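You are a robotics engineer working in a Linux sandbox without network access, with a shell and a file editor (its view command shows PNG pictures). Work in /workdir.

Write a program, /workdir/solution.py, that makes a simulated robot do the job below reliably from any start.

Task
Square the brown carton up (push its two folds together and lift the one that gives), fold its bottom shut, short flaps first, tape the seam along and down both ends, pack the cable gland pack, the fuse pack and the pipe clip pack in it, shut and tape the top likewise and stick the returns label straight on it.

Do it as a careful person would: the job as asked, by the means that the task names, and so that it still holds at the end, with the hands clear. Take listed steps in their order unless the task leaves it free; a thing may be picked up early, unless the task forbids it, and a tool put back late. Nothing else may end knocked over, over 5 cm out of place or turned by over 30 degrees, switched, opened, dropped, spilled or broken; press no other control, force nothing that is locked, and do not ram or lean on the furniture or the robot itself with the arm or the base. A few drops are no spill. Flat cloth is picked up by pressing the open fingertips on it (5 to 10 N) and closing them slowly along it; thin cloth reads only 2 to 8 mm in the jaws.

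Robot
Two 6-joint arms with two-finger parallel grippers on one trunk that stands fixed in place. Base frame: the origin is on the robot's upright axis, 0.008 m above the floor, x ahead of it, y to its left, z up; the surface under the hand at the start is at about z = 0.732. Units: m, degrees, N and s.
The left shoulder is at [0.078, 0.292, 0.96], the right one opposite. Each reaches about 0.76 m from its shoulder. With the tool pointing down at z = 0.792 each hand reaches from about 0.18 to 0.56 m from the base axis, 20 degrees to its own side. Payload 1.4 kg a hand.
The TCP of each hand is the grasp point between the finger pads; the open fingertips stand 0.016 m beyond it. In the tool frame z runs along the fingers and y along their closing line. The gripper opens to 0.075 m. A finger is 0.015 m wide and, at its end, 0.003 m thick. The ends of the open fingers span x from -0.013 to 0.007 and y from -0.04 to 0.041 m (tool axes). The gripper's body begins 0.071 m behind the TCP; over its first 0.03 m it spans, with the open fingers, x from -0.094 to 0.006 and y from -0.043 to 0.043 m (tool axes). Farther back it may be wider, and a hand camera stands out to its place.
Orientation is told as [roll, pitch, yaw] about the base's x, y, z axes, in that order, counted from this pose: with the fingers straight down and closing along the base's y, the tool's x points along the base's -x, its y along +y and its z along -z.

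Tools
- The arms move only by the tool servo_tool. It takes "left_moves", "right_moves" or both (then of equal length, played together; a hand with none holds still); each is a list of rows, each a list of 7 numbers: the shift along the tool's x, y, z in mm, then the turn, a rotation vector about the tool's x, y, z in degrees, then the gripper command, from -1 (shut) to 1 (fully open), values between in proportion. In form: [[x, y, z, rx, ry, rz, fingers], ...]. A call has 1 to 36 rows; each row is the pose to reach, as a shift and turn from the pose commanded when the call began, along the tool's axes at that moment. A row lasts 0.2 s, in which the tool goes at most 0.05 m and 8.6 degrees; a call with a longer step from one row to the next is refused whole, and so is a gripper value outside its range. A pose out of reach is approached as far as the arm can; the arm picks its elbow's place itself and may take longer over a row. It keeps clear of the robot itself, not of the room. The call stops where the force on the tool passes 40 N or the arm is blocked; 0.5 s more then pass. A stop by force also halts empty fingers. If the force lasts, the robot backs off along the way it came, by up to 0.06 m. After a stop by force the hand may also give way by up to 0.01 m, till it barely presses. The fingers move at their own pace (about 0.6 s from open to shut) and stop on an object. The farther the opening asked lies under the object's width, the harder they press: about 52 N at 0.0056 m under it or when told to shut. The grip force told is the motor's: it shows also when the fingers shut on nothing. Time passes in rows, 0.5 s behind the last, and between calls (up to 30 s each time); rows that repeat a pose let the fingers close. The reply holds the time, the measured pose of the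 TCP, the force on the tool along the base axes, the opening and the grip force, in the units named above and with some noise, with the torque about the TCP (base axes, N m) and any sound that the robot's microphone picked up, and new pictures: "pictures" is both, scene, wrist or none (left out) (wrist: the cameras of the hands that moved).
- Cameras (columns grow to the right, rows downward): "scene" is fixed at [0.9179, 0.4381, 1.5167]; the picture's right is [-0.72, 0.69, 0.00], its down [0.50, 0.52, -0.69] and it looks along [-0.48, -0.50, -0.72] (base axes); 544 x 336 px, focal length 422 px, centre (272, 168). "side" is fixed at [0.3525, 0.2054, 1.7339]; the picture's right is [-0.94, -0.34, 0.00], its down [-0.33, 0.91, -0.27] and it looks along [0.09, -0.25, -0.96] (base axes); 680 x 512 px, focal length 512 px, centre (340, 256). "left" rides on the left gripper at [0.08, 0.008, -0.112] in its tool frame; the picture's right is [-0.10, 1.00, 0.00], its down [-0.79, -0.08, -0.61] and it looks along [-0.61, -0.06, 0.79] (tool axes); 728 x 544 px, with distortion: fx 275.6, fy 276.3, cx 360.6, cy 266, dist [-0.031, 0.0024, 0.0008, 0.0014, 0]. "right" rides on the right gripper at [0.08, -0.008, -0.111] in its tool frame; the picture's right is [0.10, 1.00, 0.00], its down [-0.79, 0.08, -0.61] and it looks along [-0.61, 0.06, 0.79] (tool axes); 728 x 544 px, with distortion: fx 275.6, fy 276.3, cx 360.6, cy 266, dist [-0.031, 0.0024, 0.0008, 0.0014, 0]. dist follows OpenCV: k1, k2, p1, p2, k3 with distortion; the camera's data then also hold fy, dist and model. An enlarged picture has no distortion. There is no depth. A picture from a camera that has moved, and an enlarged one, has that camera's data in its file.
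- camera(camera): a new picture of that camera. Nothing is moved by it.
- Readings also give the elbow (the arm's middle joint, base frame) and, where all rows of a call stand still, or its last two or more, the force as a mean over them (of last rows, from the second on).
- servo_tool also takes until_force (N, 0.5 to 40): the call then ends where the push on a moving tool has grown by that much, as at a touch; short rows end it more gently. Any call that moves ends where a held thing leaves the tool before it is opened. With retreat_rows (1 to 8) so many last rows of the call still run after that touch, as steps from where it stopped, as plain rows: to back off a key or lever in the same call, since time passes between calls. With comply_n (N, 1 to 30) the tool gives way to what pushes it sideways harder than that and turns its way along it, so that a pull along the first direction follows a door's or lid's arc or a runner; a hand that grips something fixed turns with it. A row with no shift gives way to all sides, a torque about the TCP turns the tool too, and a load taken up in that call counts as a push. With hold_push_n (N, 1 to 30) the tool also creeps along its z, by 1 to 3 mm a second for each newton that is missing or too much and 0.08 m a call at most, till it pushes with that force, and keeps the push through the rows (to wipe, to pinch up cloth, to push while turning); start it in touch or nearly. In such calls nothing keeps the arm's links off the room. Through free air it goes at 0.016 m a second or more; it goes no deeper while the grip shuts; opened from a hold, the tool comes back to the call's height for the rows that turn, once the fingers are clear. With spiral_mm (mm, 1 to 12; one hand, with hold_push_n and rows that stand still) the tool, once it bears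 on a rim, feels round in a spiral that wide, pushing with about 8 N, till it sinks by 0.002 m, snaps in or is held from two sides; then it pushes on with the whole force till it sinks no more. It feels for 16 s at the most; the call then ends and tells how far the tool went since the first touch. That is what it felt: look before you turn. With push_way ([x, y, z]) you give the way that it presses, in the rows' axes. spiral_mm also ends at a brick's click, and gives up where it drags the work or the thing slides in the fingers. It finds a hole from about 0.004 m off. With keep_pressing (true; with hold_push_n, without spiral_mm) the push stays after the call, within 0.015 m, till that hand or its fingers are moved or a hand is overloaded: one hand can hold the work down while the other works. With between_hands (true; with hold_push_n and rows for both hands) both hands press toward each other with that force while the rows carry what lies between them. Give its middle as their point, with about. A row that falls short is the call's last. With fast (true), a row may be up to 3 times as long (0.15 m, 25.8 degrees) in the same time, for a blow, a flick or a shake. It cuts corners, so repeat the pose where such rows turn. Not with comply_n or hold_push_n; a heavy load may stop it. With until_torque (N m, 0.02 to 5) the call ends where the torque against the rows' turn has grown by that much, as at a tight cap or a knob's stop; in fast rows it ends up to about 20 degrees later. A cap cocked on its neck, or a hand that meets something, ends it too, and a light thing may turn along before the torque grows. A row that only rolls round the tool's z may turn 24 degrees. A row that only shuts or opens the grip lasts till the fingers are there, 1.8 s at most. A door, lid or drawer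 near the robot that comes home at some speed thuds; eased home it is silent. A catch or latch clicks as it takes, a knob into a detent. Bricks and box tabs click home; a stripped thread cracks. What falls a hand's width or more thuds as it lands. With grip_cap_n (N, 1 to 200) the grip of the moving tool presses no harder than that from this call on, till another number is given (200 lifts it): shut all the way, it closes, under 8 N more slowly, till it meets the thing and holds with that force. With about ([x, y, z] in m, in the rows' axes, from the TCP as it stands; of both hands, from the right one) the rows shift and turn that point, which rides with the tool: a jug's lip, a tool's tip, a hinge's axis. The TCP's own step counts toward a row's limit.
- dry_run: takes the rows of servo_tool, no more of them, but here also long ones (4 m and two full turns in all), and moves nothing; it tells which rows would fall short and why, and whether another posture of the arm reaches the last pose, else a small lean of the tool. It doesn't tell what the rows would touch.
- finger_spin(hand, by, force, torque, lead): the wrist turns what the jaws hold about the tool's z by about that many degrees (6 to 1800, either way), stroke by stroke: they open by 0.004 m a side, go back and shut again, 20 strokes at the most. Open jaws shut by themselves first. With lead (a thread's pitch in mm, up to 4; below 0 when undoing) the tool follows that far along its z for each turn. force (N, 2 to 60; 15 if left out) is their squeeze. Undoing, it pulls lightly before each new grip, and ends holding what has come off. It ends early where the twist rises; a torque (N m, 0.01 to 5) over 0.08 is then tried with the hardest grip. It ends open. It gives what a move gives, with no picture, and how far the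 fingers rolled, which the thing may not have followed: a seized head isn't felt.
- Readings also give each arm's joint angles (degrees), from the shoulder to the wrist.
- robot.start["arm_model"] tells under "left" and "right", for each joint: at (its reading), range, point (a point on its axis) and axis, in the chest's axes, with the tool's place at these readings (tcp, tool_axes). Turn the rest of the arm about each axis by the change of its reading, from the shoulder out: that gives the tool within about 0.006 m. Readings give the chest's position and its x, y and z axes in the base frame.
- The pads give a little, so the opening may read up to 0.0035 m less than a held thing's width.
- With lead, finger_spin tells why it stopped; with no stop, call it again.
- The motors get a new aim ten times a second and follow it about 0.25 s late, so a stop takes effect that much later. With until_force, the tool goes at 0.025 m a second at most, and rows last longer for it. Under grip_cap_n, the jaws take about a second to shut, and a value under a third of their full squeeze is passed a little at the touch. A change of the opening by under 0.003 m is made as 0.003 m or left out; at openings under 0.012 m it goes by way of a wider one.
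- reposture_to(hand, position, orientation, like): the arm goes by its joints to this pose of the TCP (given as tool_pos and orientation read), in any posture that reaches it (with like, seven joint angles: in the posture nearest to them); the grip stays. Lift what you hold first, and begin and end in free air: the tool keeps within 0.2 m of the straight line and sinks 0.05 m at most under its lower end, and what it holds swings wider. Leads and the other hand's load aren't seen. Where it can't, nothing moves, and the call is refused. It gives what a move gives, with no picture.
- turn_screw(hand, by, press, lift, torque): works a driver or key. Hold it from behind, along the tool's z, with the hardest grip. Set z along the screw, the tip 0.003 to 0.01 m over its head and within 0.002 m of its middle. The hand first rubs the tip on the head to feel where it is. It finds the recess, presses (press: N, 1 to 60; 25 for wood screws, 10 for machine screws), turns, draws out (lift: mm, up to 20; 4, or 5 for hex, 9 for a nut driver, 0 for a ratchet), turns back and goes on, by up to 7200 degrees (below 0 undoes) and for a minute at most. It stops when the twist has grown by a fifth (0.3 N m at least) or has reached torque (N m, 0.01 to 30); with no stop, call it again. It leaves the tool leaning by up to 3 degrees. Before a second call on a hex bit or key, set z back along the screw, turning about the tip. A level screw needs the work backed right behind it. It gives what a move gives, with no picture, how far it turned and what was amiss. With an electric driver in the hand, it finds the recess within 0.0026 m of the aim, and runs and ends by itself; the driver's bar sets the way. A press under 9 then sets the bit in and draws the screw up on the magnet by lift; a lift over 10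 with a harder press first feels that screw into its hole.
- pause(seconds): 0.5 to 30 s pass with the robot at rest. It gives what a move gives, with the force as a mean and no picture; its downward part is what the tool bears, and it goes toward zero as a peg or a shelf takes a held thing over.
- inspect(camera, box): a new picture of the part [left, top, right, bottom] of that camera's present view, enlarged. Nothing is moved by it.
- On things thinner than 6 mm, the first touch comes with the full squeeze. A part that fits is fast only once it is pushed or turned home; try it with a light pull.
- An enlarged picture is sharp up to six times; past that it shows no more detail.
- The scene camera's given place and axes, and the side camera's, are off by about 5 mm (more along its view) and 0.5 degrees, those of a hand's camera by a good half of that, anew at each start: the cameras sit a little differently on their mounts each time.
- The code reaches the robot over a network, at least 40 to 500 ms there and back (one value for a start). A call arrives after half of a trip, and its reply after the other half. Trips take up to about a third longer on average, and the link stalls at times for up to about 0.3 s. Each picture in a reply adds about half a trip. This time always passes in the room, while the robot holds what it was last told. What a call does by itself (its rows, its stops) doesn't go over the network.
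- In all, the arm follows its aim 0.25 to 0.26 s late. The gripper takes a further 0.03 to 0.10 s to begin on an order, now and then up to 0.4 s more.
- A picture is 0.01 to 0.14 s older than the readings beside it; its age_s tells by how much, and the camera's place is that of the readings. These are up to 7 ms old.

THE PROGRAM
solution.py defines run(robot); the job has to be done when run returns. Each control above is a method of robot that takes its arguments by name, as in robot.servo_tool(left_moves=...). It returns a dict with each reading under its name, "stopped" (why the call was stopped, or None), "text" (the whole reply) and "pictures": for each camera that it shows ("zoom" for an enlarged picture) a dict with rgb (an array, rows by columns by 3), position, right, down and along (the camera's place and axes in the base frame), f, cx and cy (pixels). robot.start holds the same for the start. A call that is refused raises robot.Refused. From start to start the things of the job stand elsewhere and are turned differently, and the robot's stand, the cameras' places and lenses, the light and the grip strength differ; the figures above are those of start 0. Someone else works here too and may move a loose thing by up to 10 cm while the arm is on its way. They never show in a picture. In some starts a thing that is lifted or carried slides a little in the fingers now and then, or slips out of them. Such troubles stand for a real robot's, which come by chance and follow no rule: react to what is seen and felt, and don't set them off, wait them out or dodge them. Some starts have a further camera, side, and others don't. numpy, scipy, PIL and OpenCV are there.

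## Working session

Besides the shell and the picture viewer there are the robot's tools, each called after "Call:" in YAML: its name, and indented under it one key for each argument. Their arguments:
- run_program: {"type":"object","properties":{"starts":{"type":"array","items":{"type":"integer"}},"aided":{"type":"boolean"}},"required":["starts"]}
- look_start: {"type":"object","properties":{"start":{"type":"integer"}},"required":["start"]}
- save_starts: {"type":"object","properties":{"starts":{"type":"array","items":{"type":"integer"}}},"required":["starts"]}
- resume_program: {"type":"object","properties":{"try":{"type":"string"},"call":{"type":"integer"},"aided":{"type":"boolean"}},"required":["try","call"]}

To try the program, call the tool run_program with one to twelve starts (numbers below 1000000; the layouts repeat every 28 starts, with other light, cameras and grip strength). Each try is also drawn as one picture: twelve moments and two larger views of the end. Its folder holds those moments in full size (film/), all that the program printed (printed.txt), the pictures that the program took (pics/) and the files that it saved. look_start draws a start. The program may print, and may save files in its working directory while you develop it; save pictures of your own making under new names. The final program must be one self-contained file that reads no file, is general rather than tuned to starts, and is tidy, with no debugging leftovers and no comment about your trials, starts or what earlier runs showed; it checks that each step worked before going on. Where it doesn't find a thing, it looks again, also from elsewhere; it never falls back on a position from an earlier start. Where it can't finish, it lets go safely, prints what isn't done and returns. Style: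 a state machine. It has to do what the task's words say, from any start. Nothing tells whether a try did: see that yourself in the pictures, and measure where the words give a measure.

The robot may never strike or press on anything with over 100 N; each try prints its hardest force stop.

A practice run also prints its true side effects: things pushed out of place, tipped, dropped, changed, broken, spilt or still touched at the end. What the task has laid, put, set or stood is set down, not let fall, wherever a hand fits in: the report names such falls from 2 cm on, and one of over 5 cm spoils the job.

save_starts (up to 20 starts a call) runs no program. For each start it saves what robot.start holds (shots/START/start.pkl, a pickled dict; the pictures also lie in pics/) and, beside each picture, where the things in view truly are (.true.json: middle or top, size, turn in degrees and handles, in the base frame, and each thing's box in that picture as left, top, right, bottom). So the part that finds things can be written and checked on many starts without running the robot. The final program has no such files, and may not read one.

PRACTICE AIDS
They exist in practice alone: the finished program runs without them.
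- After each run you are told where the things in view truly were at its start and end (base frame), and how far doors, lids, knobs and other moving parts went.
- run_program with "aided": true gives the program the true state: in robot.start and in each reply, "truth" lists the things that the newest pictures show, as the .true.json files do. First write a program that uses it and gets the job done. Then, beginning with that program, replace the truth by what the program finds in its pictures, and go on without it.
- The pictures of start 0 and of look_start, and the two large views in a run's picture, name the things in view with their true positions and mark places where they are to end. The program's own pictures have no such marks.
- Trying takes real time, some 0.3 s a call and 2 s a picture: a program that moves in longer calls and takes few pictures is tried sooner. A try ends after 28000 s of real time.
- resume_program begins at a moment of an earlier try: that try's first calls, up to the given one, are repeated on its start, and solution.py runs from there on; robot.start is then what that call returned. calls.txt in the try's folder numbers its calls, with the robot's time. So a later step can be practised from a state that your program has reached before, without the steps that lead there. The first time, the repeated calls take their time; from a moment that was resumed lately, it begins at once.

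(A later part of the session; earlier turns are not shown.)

Call:
run_program:
  starts: [539,540,541,542,543,544,545,546]

```text
start 539: the program ran to its end; ended at 1232 s after 732 calls; force stops 0; side effects: none; picture: runs/199_start539/film.png
truly, at the start (base frame, m): brown carton middle [0.401, -0.127, 0.75], turned -62.0 degrees; cable gland pack middle [0.374, 0.167, 0.768], turned 176.0 degrees; brown carton inside top [0.362, -0.148, 0.827], turned -62.0 degrees; fuse pack middle [0.369, 0.064, 0.758], turned -73.0 degrees; pipe clip pack middle [0.408, 0.316, 0.767], turned -126.0 degrees; returns label middle [0.578, 0.112, 0.823], turned -60.0 degrees; brown carton left bottom flap middle [0.31, -0.136, 0.756], turned to 0.0 degrees (shut 90.0, open 0.0); brown carton front bottom flap middle [0.323, -0.169, 0.75], turned to 0.0 degrees (shut 90.0, open 0.0); brown carton left wall middle [0.385, -0.096, 0.756], turned to 2.0 degrees (shut 90.0, open 0.0); brown carton left top flap middle [0.459, -0.055, 0.756], turned to 0.0 degrees (shut 90.0, open 0.0); brown carton back bottom flap middle [0.395, -0.301, 0.759], turned to 0.0 degrees (shut 90.0, open 0.0); brown carton front top flap middle [0.48, -0.084, 0.75], turned to 0.0 degrees (shut 90.0, open 0.0); brown carton back wall middle [0.473, -0.259, 0.759], turned to 178.0 degrees (shut 90.0, open 0.0); label feeder middle [0.6, 0.125, 0.786], turned -60.0 degrees; brown carton back top flap middle [0.551, -0.216, 0.759], turned to 0.0 degrees (shut 90.0, open 0.0)
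truly, at the end (base frame, m): brown carton middle [0.489, -0.039, 0.801], turned -44.0 degrees; cable gland pack middle [0.495, -0.096, 0.775], turned 131.0 degrees; brown carton inside top [0.435, -0.094, 0.756], turned -44.0 degrees; fuse pack middle [0.479, -0.133, 0.805], turned -45.0 degrees; pipe clip pack middle [0.449, -0.147, 0.774], turned 138.0 degrees; returns label middle [0.464, -0.075, 0.854], turned -133.0 degrees; brown carton back top flap middle [0.412, -0.126, 0.851], turned to 90.2 degrees (shut 90.0, open 0.0); brown carton back wall middle [0.386, -0.153, 0.801], turned to 92.0 degrees (shut 90.0, open 0.0); brown carton right top flap middle [0.49, -0.148, 0.847], turned to 90.0 degrees (shut 90.0, open 0.0); brown carton left top flap middle [0.385, -0.044, 0.847], turned to 90.0 degrees (shut 90.0, open 0.0); brown carton front top flap middle [0.462, -0.067, 0.851], turned to 90.3 degrees (shut 90.0, open 0.0); brown carton right wall middle [0.518, -0.174, 0.801], turned to 88.0 degrees (shut 90.0, open 0.0); brown carton back bottom flap middle [0.412, -0.126, 0.75], turned to 90.0 degrees (shut 90.0, open 0.0); brown carton left wall middle [0.356, -0.019, 0.801], turned to 88.0 degrees (shut 90.0, open 0.0); brown carton left bottom flap middle [0.385, -0.044, 0.754], turned to 89.7 degrees (shut 90.0, open 0.0); brown carton front bottom flap middle [0.462, -0.067, 0.75], turned to 90.0 degrees (shut 90.0, open 0.0)
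truly, parts that move: brown carton left bottom flap turns from 90 (shut) to 0 (open) degrees: 0 at the start, 0 to 115.6 on the way, 89.7 at the end; brown carton front bottom flap turns from 90 (shut) to 0 (open) degrees: 0 at the start, -2 to 90.3 on the way, 90 at the end; brown carton left wall turns from 90 (shut) to 0 (open) degrees: 2 at the start, 2 to 135 on the way, 88 at the end; brown carton left top flap turns from 90 (shut) to 0 (open) degrees: 0 at the start, 0 to 118 on the way, 90 at the end; brown carton back bottom flap turns from 90 (shut) to 0 (open) degrees: 0 at the start, -7.4 to 90.3 on the way, 90 at the end; brown carton front top flap turns from 90 (shut) to 0 (open) degrees: 0 at the start, -9.9 to 90.3 on the way, 90.3 at the end; brown carton back wall turns from 90 (shut) to 0 (open) degrees: 178 at the start, 45 to 178 on the way, 92 at the end; brown carton back top flap turns from 90 (shut) to 0 (open) degrees: 0 at the start, -1.3 to 90.3 on the way, 90.2 at the end
The job is done.

start 540: the program ran to its end; ended at 998 s after 739 calls; force stops 0; side effects: none; picture: runs/199_start540/film.png
truly, at the start (base frame, m): brown carton middle [0.355, 0.005, 0.739], turned -73.0 degrees; cable gland pack middle [0.27, 0.205, 0.757], turned -87.0 degrees; brown carton inside top [0.313, -0.009, 0.815], turned -73.0 degrees; fuse pack middle [0.366, 0.348, 0.747], turned 54.0 degrees; pipe clip pack middle [0.441, 0.25, 0.756], turned -70.0 degrees; returns label middle [0.556, 0.269, 0.812], turned -81.0 degrees; brown carton left bottom flap middle [0.264, 0.013, 0.745], turned to 0.0 degrees (shut 90.0, open 0.0); brown carton front bottom flap middle [0.27, -0.022, 0.739], turned to 0.0 degrees (shut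 90.0, open 0.0); brown carton left wall middle [0.345, 0.038, 0.745], turned to 2.0 degrees (shut 90.0, open 0.0); brown carton left top flap middle [0.426, 0.064, 0.745], turned to 0.0 degrees (shut 90.0, open 0.0); brown carton back bottom flap middle [0.315, -0.165, 0.748], turned to 0.0 degrees (shut 90.0, open 0.0); brown carton front top flap middle [0.44, 0.031, 0.739], turned to 0.0 degrees (shut 90.0, open 0.0); brown carton back wall middle [0.4, -0.138, 0.748], turned to 178.0 degrees (shut 90.0, open 0.0); brown carton back top flap middle [0.485, -0.112, 0.748], turned to 0.0 degrees (shut 90.0, open 0.0); label feeder middle [0.582, 0.273, 0.774], turned -81.0 degrees
truly, at the end (base frame, m): brown carton middle [0.498, -0.032, 0.789], turned -44.0 degrees; cable gland pack middle [0.507, -0.09, 0.764], turned -50.0 degrees; brown carton inside top [0.445, -0.088, 0.745], turned -44.0 degrees; fuse pack middle [0.485, -0.123, 0.793], turned -44.0 degrees; pipe clip pack middle [0.455, -0.14, 0.763], turned -45.0 degrees; returns label middle [0.47, -0.06, 0.842], turned -133.0 degrees; brown carton back top flap middle [0.422, -0.119, 0.84], turned to 90.2 degrees (shut 90.0, open 0.0); brown carton back wall middle [0.396, -0.147, 0.789], turned to 92.1 degrees (shut 90.0, open 0.0); brown carton right top flap middle [0.499, -0.141, 0.836], turned to 90.0 degrees (shut 90.0, open 0.0); brown carton left top flap middle [0.394, -0.038, 0.836], turned to 90.0 degrees (shut 90.0, open 0.0); brown carton front top flap middle [0.471, -0.06, 0.84], turned to 90.3 degrees (shut 90.0, open 0.0); brown carton right wall middle [0.528, -0.167, 0.789], turned to 87.9 degrees (shut 90.0, open 0.0); brown carton back bottom flap middle [0.422, -0.119, 0.739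], turned to 90.0 degrees (shut 90.0, open 0.0); label feeder middle [0.582, 0.273, 0.774], turned -81.0 degrees; brown carton left wall middle [0.366, -0.013, 0.789], turned to 87.9 degrees (shut 90.0, open 0.0); brown carton left bottom flap middle [0.394, -0.038, 0.742], turned to 89.7 degrees (shut 90.0, open 0.0)
truly, parts that move: brown carton left bottom flap turns from 90 (shut) to 0 (open) degrees: 0 at the start, 0 to 115.8 on the way, 89.7 at the end; brown carton front bottom flap turns from 90 (shut) to 0 (open) degrees: 0 at the start, -3.6 to 90.3 on the way, 90 at the end; brown carton left wall turns from 90 (shut) to 0 (open) degrees: 2 at the start, 2 to 135 on the way, 87.9 at the end; brown carton left top flap turns from 90 (shut) to 0 (open) degrees: 0 at the start, 0 to 116.1 on the way, 90 at the end; brown carton back bottom flap turns from 90 (shut) to 0 (open) degrees: 0 at the start, -8.1 to 90.3 on the way, 90 at the end; brown carton front top flap turns from 90 (shut) to 0 (open) degrees: 0 at the start, -9.4 to 90.3 on the way, 90.3 at the end; brown carton back wall turns from 90 (shut) to 0 (open) degrees: 178 at the start, 45 to 178 on the way, 92.1 at the end; brown carton back top flap turns from 90 (shut) to 0 (open) degrees: 0 at the start, -0.5 to 90.3 on the way, 90.2 at the end
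turn_gun: an arm has been stopped
The job is done.

start 541: the program ran to its end; ended at 1085 s after 699 calls; force stops 0; side effects: none; picture: runs/199_start541/film.png
truly, at the start (base frame, m): brown carton middle [0.472, 0.092, 0.749], turned -62.0 degrees; cable gland pack middle [0.348, 0.263, 0.768], turned 104.0 degrees; brown carton inside top [0.433, 0.071, 0.826], turned -62.0 degrees; fuse pack middle [0.453, 0.469, 0.758], turned -151.0 degrees; pipe clip pack middle [0.34, 0.417, 0.767], turned 29.0 degrees; returns label middle [0.636, 0.27, 0.823], turned -52.0 degrees; brown carton left bottom flap middle [0.381, 0.083, 0.756], turned to 0.0 degrees (shut 90.0, open 0.0); brown carton front bottom flap middle [0.394, 0.05, 0.749], turned to 0.0 degrees (shut 90.0, open 0.0); brown carton back bottom flap middle [0.466, -0.082, 0.759], turned to 0.0 degrees (shut 90.0, open 0.0); brown carton left wall middle [0.455, 0.123, 0.756], turned to 2.0 degrees (shut 90.0, open 0.0); brown carton right bottom flap middle [0.486, -0.111, 0.752], turned to -0.0 degrees (shut 90.0, open 0.0); brown carton back wall middle [0.544, -0.039, 0.759], turned to 178.0 degrees (shut 90.0, open 0.0); brown carton right wall middle [0.561, -0.07, 0.752], turned to 2.0 degrees (shut 90.0, open 0.0); brown carton left top flap middle [0.53, 0.164, 0.756], turned to 0.0 degrees (shut 90.0, open 0.0); brown carton front top flap middle [0.55, 0.135, 0.749], turned to 0.0 degrees (shut 90.0, open 0.0); brown carton back top flap middle [0.622, 0.003, 0.759], turned to 0.0 degrees (shut 90.0, open 0.0)
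truly, at the end (base frame, m): brown carton middle [0.507, -0.015, 0.8], turned -42.0 degrees; cable gland pack middle [0.519, -0.075, 0.775], turned 135.0 degrees; brown carton inside top [0.456, -0.072, 0.755], turned -42.0 degrees; fuse pack middle [0.496, -0.106, 0.804], turned 136.0 degrees; pipe clip pack middle [0.473, -0.132, 0.774], turned -40.0 degrees; returns label middle [0.482, -0.05, 0.853], turned -132.0 degrees; brown carton back top flap middle [0.434, -0.104, 0.851], turned to 90.2 degrees (shut 90.0, open 0.0); brown carton back wall middle [0.408, -0.133, 0.8], turned to 92.1 degrees (shut 90.0, open 0.0); brown carton right top flap middle [0.512, -0.124, 0.847], turned to 89.9 degrees (shut 90.0, open 0.0); brown carton left top flap middle [0.404, -0.024, 0.847], turned to 89.9 degrees (shut 90.0, open 0.0); brown carton front top flap middle [0.482, -0.043, 0.851], turned to 90.3 degrees (shut 90.0, open 0.0); brown carton right wall middle [0.541, -0.149, 0.8], turned to 87.9 degrees (shut 90.0, open 0.0); brown carton back bottom flap middle [0.434, -0.104, 0.749], turned to 90.0 degrees (shut 90.0, open 0.0); brown carton left wall middle [0.375, 0.001, 0.8], turned to 87.9 degrees (shut 90.0, open 0.0); brown carton left bottom flap middle [0.404, -0.024, 0.753], turned to 89.7 degrees (shut 90.0, open 0.0); brown carton front bottom flap middle [0.482, -0.043, 0.749], turned to 90.0 degrees (shut 90.0, open 0.0)
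truly, parts that move: brown carton left bottom flap turns from 90 (shut) to 0 (open) degrees: 0 at the start, 0 to 113.3 on the way, 89.7 at the end; brown carton front bottom flap turns from 90 (shut) to 0 (open) degrees: 0 at the start, -1.5 to 90.3 on the way, 90 at the end; brown carton back bottom flap turns from 90 (shut) to 0 (open) degrees: 0 at the start, -8.4 to 90.3 on the way, 90 at the end; brown carton left wall turns from 90 (shut) to 0 (open) degrees: 2 at the start, 2 to 135 on the way, 87.9 at the end; brown carton right bottom flap turns from 90 (shut) to 0 (open) degrees: -0 at the start, -0 to 114.4 on the way, 89.7 at the end; brown carton back wall turns from 90 (shut) to 0 (open) degrees: 178 at the start, 45 to 178 on the way, 92.1 at the end; brown carton right wall turns from 90 (shut) to 0 (open) degrees: 2 at the start, 2 to 135 on the way, 87.9 at the end; brown carton left top flap turns from 90 (shut) to 0 (open) degrees: 0 at the start, 0 to 119.1 on the way, 89.9 at the end
The job is done.

start 542: the program ran to its end; ended at 1001 s after 710 calls; force stops 0; side effects: none; picture: runs/199_start542/film.png
truly, at the start (base frame, m): brown carton middle [0.444, -0.12, 0.733], turned -86.0 degrees; cable gland pack middle [0.333, 0.091, 0.751], turned 113.0 degrees; brown carton inside top [0.4, -0.123, 0.809], turned -86.0 degrees; fuse pack middle [0.453, 0.118, 0.741], turned 115.0 degrees; pipe clip pack middle [0.399, 0.318, 0.75], turned 142.0 degrees; returns label middle [0.566, 0.1, 0.806], turned -72.0 degrees; brown carton left bottom flap middle [0.357, -0.09, 0.739], turned to 0.0 degrees (shut 90.0, open 0.0); brown carton front bottom flap middle [0.355, -0.126, 0.733], turned to 0.0 degrees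 (shut 90.0, open 0.0); brown carton left wall middle [0.442, -0.085, 0.739], turned to 2.0 degrees (shut 90.0, open 0.0); brown carton back bottom flap middle [0.366, -0.275, 0.742], turned to 0.0 degrees (shut 90.0, open 0.0); label feeder middle [0.59, 0.108, 0.768], turned -72.0 degrees; brown carton back wall middle [0.454, -0.269, 0.742], turned to 178.0 degrees (shut 90.0, open 0.0); brown carton left top flap middle [0.526, -0.079, 0.739], turned to 0.0 degrees (shut 90.0, open 0.0); brown carton front top flap middle [0.533, -0.114, 0.733], turned to 0.0 degrees (shut 90.0, open 0.0); brown carton back top flap middle [0.543, -0.263, 0.742], turned to 0.0 degrees (shut 90.0, open 0.0)
truly, at the end (base frame, m): brown carton middle [0.49, -0.039, 0.783], turned -43.0 degrees; cable gland pack middle [0.49, -0.097, 0.758], turned 139.0 degrees; brown carton inside top [0.437, -0.095, 0.739], turned -43.0 degrees; fuse pack middle [0.477, -0.133, 0.788], turned 136.0 degrees; pipe clip pack middle [0.453, -0.15, 0.757], turned 137.0 degrees; returns label middle [0.468, -0.076, 0.836], turned -133.0 degrees; brown carton back top flap middle [0.415, -0.126, 0.834], turned to 90.2 degrees (shut 90.0, open 0.0); brown carton back wall middle [0.388, -0.154, 0.783], turned to 92.0 degrees (shut 90.0, open 0.0); brown carton right top flap middle [0.492, -0.148, 0.83], turned to 90.0 degrees (shut 90.0, open 0.0); brown carton left top flap middle [0.386, -0.045, 0.83], turned to 90.0 degrees (shut 90.0, open 0.0); brown carton front top flap middle [0.464, -0.067, 0.834], turned to 90.3 degrees (shut 90.0, open 0.0); brown carton right wall middle [0.52, -0.173, 0.783], turned to 88.0 degrees (shut 90.0, open 0.0); brown carton back bottom flap middle [0.415,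 -0.126, 0.733], turned to 90.0 degrees (shut 90.0, open 0.0); brown carton left wall middle [0.358, -0.02, 0.783], turned to 88.0 degrees (shut 90.0, open 0.0); brown carton left bottom flap middle [0.386, -0.045, 0.736], turned to 89.7 degrees (shut 90.0, open 0.0); brown carton front bottom flap middle [0.464, -0.067, 0.733], turned to 90.0 degrees (shut 90.0, open 0.0)
truly, parts that move: brown carton left bottom flap turns from 90 (shut) to 0 (open) degrees: 0 at the start, 0 to 114.2 on the way, 89.7 at the end; brown carton front bottom flap turns from 90 (shut) to 0 (open) degrees: 0 at the start, -1.9 to 90.3 on the way, 90 at the end; brown carton left wall turns from 90 (shut) to 0 (open) degrees: 2 at the start, 2 to 135 on the way, 88 at the end; brown carton back bottom flap turns from 90 (shut) to 0 (open) degrees: 0 at the start, -13.8 to 90.3 on the way, 90 at the end; brown carton back wall turns from 90 (shut) to 0 (open) degrees: 178 at the start, 45 to 178 on the way, 92 at the end; brown carton left top flap turns from 90 (shut) to 0 (open) degrees: 0 at the start, 0 to 114.9 on the way, 90 at the end; brown carton front top flap turns from 90 (shut) to 0 (open) degrees: 0 at the start, -6.9 to 90.3 on the way, 90.3 at the end; brown carton back top flap turns from 90 (shut) to 0 (open) degrees: 0 at the start, -0.4 to 90.3 on the way, 90.2 at the end
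The job is done.

start 543: the program ran to its end; ended at 937 s after 676 calls; force stops 0; side effects: none; picture: runs/199_start543/film.png
truly, at the start (base frame, m): brown carton middle [0.489, -0.015, 0.751], turned -92.0 degrees; cable gland pack middle [0.418, 0.203, 0.769], turned 3.0 degrees; brown carton inside top [0.444, -0.014, 0.828], turned -92.0 degrees; fuse pack middle [0.545, 0.378, 0.759], turned -25.0 degrees; pipe clip pack middle [0.405, 0.321, 0.768], turned 40.0 degrees; returns label middle [0.631, 0.227, 0.825], turned -91.0 degrees; brown carton front bottom flap middle [0.4, -0.013, 0.751], turned to 0.0 degrees (shut 90.0, open 0.0); brown carton left bottom flap middle [0.405, 0.022, 0.758], turned to 0.0 degrees (shut 90.0, open 0.0); brown carton back bottom flap middle [0.395, -0.162, 0.76], turned to 0.0 degrees (shut 90.0, open 0.0); brown carton right bottom flap middle [0.398, -0.198, 0.754], turned to -0.0 degrees (shut 90.0, open 0.0); brown carton left wall middle [0.49, 0.02, 0.758], turned to 2.0 degrees (shut 90.0, open 0.0); brown carton back wall middle [0.484, -0.165, 0.76], turned to 178.0 degrees (shut 90.0, open 0.0); brown carton right wall middle [0.483, -0.201, 0.754], turned to 2.0 degrees (shut 90.0, open 0.0); brown carton left top flap middle [0.575, 0.017, 0.758], turned to 0.0 degrees (shut 90.0, open 0.0); brown carton front top flap middle [0.578, -0.018, 0.751], turned to 0.0 degrees (shut 90.0, open 0.0); brown carton back top flap middle [0.573, -0.168, 0.76], turned to 0.0 degrees (shut 90.0, open 0.0)
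truly, at the end (base frame, m): brown carton middle [0.493, -0.037, 0.802], turned -43.0 degrees; cable gland pack middle [0.502, -0.097, 0.777], turned -47.0 degrees; brown carton inside top [0.44, -0.093, 0.757], turned -43.0 degrees; fuse pack middle [0.476, -0.129, 0.806], turned -44.0 degrees; pipe clip pack middle [0.453, -0.146, 0.776], turned -45.0 degrees; returns label middle [0.468, -0.07, 0.854], turned -133.0 degrees; brown carton back top flap middle [0.417, -0.125, 0.852], turned to 90.2 degrees (shut 90.0, open 0.0); brown carton back wall middle [0.391, -0.153, 0.802], turned to 92.0 degrees (shut 90.0, open 0.0); brown carton right top flap middle [0.495, -0.146, 0.849], turned to 90.0 degrees (shut 90.0, open 0.0); brown carton left top flap middle [0.389, -0.044, 0.849], turned to 90.0 degrees (shut 90.0, open 0.0); brown carton front top flap middle [0.467, -0.065, 0.852], turned to 90.3 degrees (shut 90.0, open 0.0); brown carton right wall middle [0.523, -0.172, 0.802], turned to 88.0 degrees (shut 90.0, open 0.0); brown carton back bottom flap middle [0.417, -0.125, 0.751], turned to 90.0 degrees (shut 90.0, open 0.0); blue tape gun middle [0.482, -0.438, 0.778], turned 5.0 degrees; brown carton left wall middle [0.36, -0.018, 0.802], turned to 88.0 degrees (shut 90.0, open 0.0); brown carton left bottom flap middle [0.389, -0.044, 0.755], turned to 89.7 degrees (shut 90.0, open 0.0)
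truly, parts that move: brown carton front bottom flap turns from 90 (shut) to 0 (open) degrees: 0 at the start, -1.1 to 90.3 on the way, 90 at the end; brown carton left bottom flap turns from 90 (shut) to 0 (open) degrees: 0 at the start, 0 to 115.6 on the way, 89.7 at the end; brown carton back bottom flap turns from 90 (shut) to 0 (open) degrees: 0 at the start, -9.2 to 90.3 on the way, 90 at the end; brown carton right bottom flap turns from 90 (shut) to 0 (open) degrees: -0 at the start, -0 to 112.6 on the way, 89.7 at the end; brown carton left wall turns from 90 (shut) to 0 (open) degrees: 2 at the start, 2 to 135 on the way, 88 at the end; brown carton back wall turns from 90 (shut) to 0 (open) degrees: 178 at the start, 45 to 178 on the way, 92 at the end; brown carton right wall turns from 90 (shut) to 0 (open) degrees: 2 at the start, 2 to 135 on the way, 88 at the end; brown carton left top flap turns from 90 (shut) to 0 (open) degrees: 0 at the start, 0 to 116.3 on the way, 90 at the end
The job is done.

start 544: the program ran to its end; ended at 1113 s after 715 calls; force stops 0; side effects: none; picture: runs/199_start544/film.png
truly, at the start (base frame, m): brown carton middle [0.357, -0.014, 0.75], turned -67.0 degrees; cable gland pack middle [0.298, 0.249, 0.768], turned 95.0 degrees; brown carton inside top [0.316, -0.031, 0.826], turned -67.0 degrees; fuse pack middle [0.416, 0.208, 0.758], turned -52.0 degrees; pipe clip pack middle [0.424, 0.463, 0.767], turned -160.0 degrees; returns label middle [0.526, 0.287, 0.823], turned -100.0 degrees; brown carton left bottom flap middle [0.265, -0.015, 0.756], turned to 0.0 degrees (shut 90.0, open 0.0); brown carton front bottom flap middle [0.275, -0.048, 0.75], turned to 0.0 degrees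 (shut 90.0, open 0.0); brown carton left wall middle [0.343, 0.018, 0.756], turned to 2.0 degrees (shut 90.0, open 0.0); brown carton back bottom flap middle [0.333, -0.187, 0.759], turned to 0.0 degrees (shut 90.0, open 0.0); brown carton back wall middle [0.415, -0.152, 0.759], turned to 178.0 degrees (shut 90.0, open 0.0); brown carton left top flap middle [0.422, 0.051, 0.756], turned to 0.0 degrees (shut 90.0, open 0.0); brown carton front top flap middle [0.439, 0.02, 0.75], turned to 0.0 degrees (shut 90.0, open 0.0); brown carton right wall middle [0.428, -0.185, 0.752], turned to 2.0 degrees (shut 90.0, open 0.0); brown carton back top flap middle [0.497, -0.118, 0.759], turned to 0.0 degrees (shut 90.0, open 0.0); brown carton right top flap middle [0.507, -0.152, 0.752], turned to -0.0 degrees (shut 90.0, open 0.0)
truly, at the end (base frame, m): brown carton middle [0.482, -0.038, 0.8], turned -43.0 degrees; cable gland pack middle [0.492, -0.1, 0.775], turned 134.0 degrees; brown carton inside top [0.43, -0.094, 0.756], turned -43.0 degrees; fuse pack middle [0.467, -0.129, 0.804], turned -45.0 degrees; pipe clip pack middle [0.443, -0.153, 0.774], turned 140.0 degrees; returns label middle [0.458, -0.074, 0.853], turned -133.0 degrees; brown carton back top flap middle [0.407, -0.126, 0.851], turned to 90.2 degrees (shut 90.0, open 0.0); brown carton back wall middle [0.381, -0.154, 0.8], turned to 92.0 degrees (shut 90.0, open 0.0); brown carton right top flap middle [0.485, -0.147, 0.847], turned to 90.0 degrees (shut 90.0, open 0.0); brown carton left top flap middle [0.379, -0.045, 0.847], turned to 90.0 degrees (shut 90.0, open 0.0); brown carton front top flap middle [0.456, -0.066, 0.851], turned to 90.3 degrees (shut 90.0, open 0.0); brown carton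 right wall middle [0.513, -0.173, 0.8], turned to 88.0 degrees (shut 90.0, open 0.0); brown carton back bottom flap middle [0.407, -0.126, 0.75], turned to 90.0 degrees (shut 90.0, open 0.0); label feeder middle [0.552, 0.283, 0.785], turned -100.0 degrees; brown carton left wall middle [0.35, -0.02, 0.8], turned to 88.0 degrees (shut 90.0, open 0.0); brown carton left bottom flap middle [0.379, -0.045, 0.753], turned to 89.7 degrees (shut 90.0, open 0.0)
truly, parts that move: brown carton left bottom flap turns from 90 (shut) to 0 (open) degrees: 0 at the start, 0 to 114.6 on the way, 89.7 at the end; brown carton front bottom flap turns from 90 (shut) to 0 (open) degrees: 0 at the start, -3.8 to 90.3 on the way, 90 at the end; brown carton left wall turns from 90 (shut) to 0 (open) degrees: 2 at the start, 2 to 135 on the way, 88 at the end; brown carton back bottom flap turns from 90 (shut) to 0 (open) degrees: 0 at the start, -9 to 90.3 on the way, 90 at the end; brown carton back wall turns from 90 (shut) to 0 (open) degrees: 178 at the start, 45 to 178 on the way, 92 at the end; brown carton left top flap turns from 90 (shut) to 0 (open) degrees: 0 at the start, 0 to 120.1 on the way, 90 at the end; brown carton front top flap turns from 90 (shut) to 0 (open) degrees: 0 at the start, -9 to 90.3 on the way, 90.3 at the end; brown carton right wall turns from 90 (shut) to 0 (open) degrees: 2 at the start, 2 to 135 on the way, 88 at the end
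The job is done.

start 545: the program ran to its end; ended at 1020 s after 740 calls; force stops 0; side effects: none; picture: runs/199_start545/film.png
truly, at the start (base frame, m): brown carton middle [0.429, -0.075, 0.742], turned -61.0 degrees; cable gland pack middle [0.307, 0.175, 0.76], turned 91.0 degrees; brown carton inside top [0.39, -0.096, 0.818], turned -61.0 degrees; fuse pack middle [0.428, 0.125, 0.75], turned -146.0 degrees; pipe clip pack middle [0.431, 0.262, 0.759], turned -95.0 degrees; returns label middle [0.575, 0.196, 0.815], turned -78.0 degrees; brown carton left bottom flap middle [0.338, -0.085, 0.748], turned to 0.0 degrees (shut 90.0, open 0.0); brown carton front bottom flap middle [0.352, -0.118, 0.742], turned to 0.0 degrees (shut 90.0, open 0.0); brown carton left wall middle [0.412, -0.044, 0.748], turned to 2.0 degrees (shut 90.0, open 0.0); brown carton left top flap middle [0.487, -0.003, 0.748], turned to 0.0 degrees (shut 90.0, open 0.0); label feeder middle [0.601, 0.201, 0.777], turned -78.0 degrees; brown carton front top flap middle [0.507, -0.032, 0.742], turned to 0.0 degrees (shut 90.0, open 0.0); brown carton back bottom flap middle [0.424, -0.249, 0.751], turned to 0.0 degrees (shut 90.0, open 0.0); brown carton back wall middle [0.502, -0.206, 0.751], turned to 178.0 degrees (shut 90.0, open 0.0); brown carton right bottom flap middle [0.445, -0.278, 0.744], turned to -0.0 degrees (shut 90.0, open 0.0); brown carton back top flap middle [0.58, -0.163, 0.751], turned to 0.0 degrees (shut 90.0, open 0.0)
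truly, at the end (base frame, m): brown carton middle [0.489, -0.035, 0.792], turned -44.0 degrees; cable gland pack middle [0.498, -0.094, 0.767], turned 133.0 degrees; brown carton inside top [0.437, -0.091, 0.748], turned -44.0 degrees; fuse pack middle [0.475, -0.125, 0.796], turned 135.0 degrees; pipe clip pack middle [0.452, -0.148, 0.766], turned 140.0 degrees; returns label middle [0.463, -0.066, 0.845], turned -134.0 degrees; brown carton back top flap middle [0.414, -0.122, 0.843], turned to 90.2 degrees (shut 90.0, open 0.0); brown carton back wall middle [0.387, -0.15, 0.792], turned to 92.0 degrees (shut 90.0, open 0.0); brown carton right top flap middle [0.491, -0.144, 0.839], turned to 90.0 degrees (shut 90.0, open 0.0); brown carton left top flap middle [0.386, -0.041, 0.839], turned to 90.0 degrees (shut 90.0, open 0.0); brown carton front top flap middle [0.463, -0.063, 0.843], turned to 90.3 degrees (shut 90.0, open 0.0); brown carton right wall middle [0.519, -0.17, 0.792], turned to 88.0 degrees (shut 90.0, open 0.0); brown carton back bottom flap middle [0.414, -0.122, 0.742], turned to 90.0 degrees (shut 90.0, open 0.0); brown carton left wall middle [0.357, -0.016, 0.792], turned to 88.0 degrees (shut 90.0, open 0.0); brown carton left bottom flap middle [0.386, -0.041, 0.745], turned to 89.7 degrees (shut 90.0, open 0.0); brown carton front bottom flap middle [0.463, -0.063, 0.742], turned to 90.0 degrees (shut 90.0, open 0.0)
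truly, parts that move: brown carton left bottom flap turns from 90 (shut) to 0 (open) degrees: 0 at the start, 0 to 115.7 on the way, 89.7 at the end; brown carton front bottom flap turns from 90 (shut) to 0 (open) degrees: 0 at the start, -4.8 to 90.3 on the way, 90 at the end; brown carton left wall turns from 90 (shut) to 0 (open) degrees: 2 at the start, 2 to 135 on the way, 88 at the end; brown carton left top flap turns from 90 (shut) to 0 (open) degrees: 0 at the start, 0 to 115.6 on the way, 90 at the end; brown carton front top flap turns from 90 (shut) to 0 (open) degrees: 0 at the start, -9.1 to 90.3 on the way, 90.3 at the end; brown carton back bottom flap turns from 90 (shut) to 0 (open) degrees: 0 at the start, -8.4 to 90.3 on the way, 90 at the end; brown carton back wall turns from 90 (shut) to 0 (open) degrees: 178 at the start, 45 to 178 on the way, 92 at the end; brown carton right bottom flap turns from 90 (shut) to 0 (open) degrees: -0 at the start, -0 to 113.1 on the way, 89.7 at the end
return_gun: an arm has been stopped
The job is done.

start 546: the program ran to its end; ended at 1189 s after 748 calls; force stops 0; side effects: none; picture: runs/199_start546/film.png
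truly, at the start (base frame, m): brown carton middle [0.459, -0.199, 0.739], turned -82.0 degrees; cable gland pack middle [0.522, 0.021, 0.758], turned 158.0 degrees; brown carton inside top [0.415, -0.205, 0.816], turned -82.0 degrees; fuse pack middle [0.447, 0.171, 0.748], turned -37.0 degrees; pipe clip pack middle [0.401, 0.007, 0.757], turned -131.0 degrees; returns label middle [0.607, 0.17, 0.813], turned -98.0 degrees; brown carton left bottom flap middle [0.37, -0.175, 0.746], turned to 0.0 degrees (shut 90.0, open 0.0); brown carton front bottom flap middle [0.371, -0.21, 0.739], turned to 0.0 degrees (shut 90.0, open 0.0); brown carton left wall middle [0.454, -0.164, 0.746], turned to 2.0 degrees (shut 90.0, open 0.0); brown carton back bottom flap middle [0.39, -0.359, 0.748], turned to 0.0 degrees (shut 90.0, open 0.0); brown carton back wall middle [0.478, -0.347, 0.748], turned to 178.0 degrees (shut 90.0, open 0.0); brown carton left top flap middle [0.538, -0.153, 0.746], turned to 0.0 degrees (shut 90.0, open 0.0); brown carton front top flap middle [0.547, -0.187, 0.739], turned to 0.0 degrees (shut 90.0, open 0.0); brown carton back top flap middle [0.567, -0.336, 0.748], turned to 0.0 degrees (shut 90.0, open 0.0)
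truly, at the end (base frame, m): brown carton middle [0.503, -0.029, 0.79], turned -42.0 degrees; cable gland pack middle [0.516, -0.086, 0.765], turned 135.0 degrees; brown carton inside top [0.452, -0.086, 0.745], turned -42.0 degrees; fuse pack middle [0.493, -0.121, 0.794], turned -41.0 degrees; pipe clip pack middle [0.47, -0.143, 0.764], turned -42.0 degrees; returns label middle [0.473, -0.055, 0.843], turned -131.0 degrees; brown carton back top flap middle [0.43, -0.118, 0.841], turned to 90.2 degrees (shut 90.0, open 0.0); brown carton back wall middle [0.405, -0.147, 0.79], turned to 92.1 degrees (shut 90.0, open 0.0); brown carton right top flap middle [0.508, -0.138, 0.837], turned to 90.0 degrees (shut 90.0, open 0.0); brown carton left top flap middle [0.4, -0.038, 0.837], turned to 90.0 degrees (shut 90.0, open 0.0); brown carton front top flap middle [0.478, -0.057, 0.84], turned to 90.3 degrees (shut 90.0, open 0.0); brown carton right wall middle [0.537, -0.163, 0.79], turned to 87.9 degrees (shut 90.0, open 0.0); brown carton back bottom flap middle [0.43, -0.118, 0.739], turned to 90.0 degrees (shut 90.0, open 0.0); brown carton left wall middle [0.371, -0.013, 0.79], turned to 87.9 degrees (shut 90.0, open 0.0); brown carton left bottom flap middle [0.4, -0.038, 0.743], turned to 89.7 degrees (shut 90.0, open 0.0); brown carton front bottom flap middle [0.478, -0.057, 0.739], turned to 90.0 degrees (shut 90.0, open 0.0)
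truly, parts that move: brown carton left bottom flap turns from 90 (shut) to 0 (open) degrees: 0 at the start, 0 to 116.4 on the way, 89.7 at the end; brown carton front bottom flap turns from 90 (shut) to 0 (open) degrees: 0 at the start, -2.5 to 90.3 on the way, 90 at the end; brown carton left wall turns from 90 (shut) to 0 (open) degrees: 2 at the start, 2 to 135 on the way, 87.9 at the end; brown carton back bottom flap turns from 90 (shut) to 0 (open) degrees: 0 at the start, -7.5 to 90.3 on the way, 90 at the end; brown carton back wall turns from 90 (shut) to 0 (open) degrees: 178 at the start, 45 to 178 on the way, 92.1 at the end; brown carton left top flap turns from 90 (shut) to 0 (open) degrees: 0 at the start, 0 to 115 on the way, 90 at the end; brown carton front top flap turns from 90 (shut) to 0 (open) degrees: 0 at the start, -8 to 90.3 on the way, 90.3 at the end; brown carton back top flap turns from 90 (shut) to 0 (open) degrees: 0 at the start, -0.6 to 90.3 on the way, 90.2 at the end
The job is done.
```

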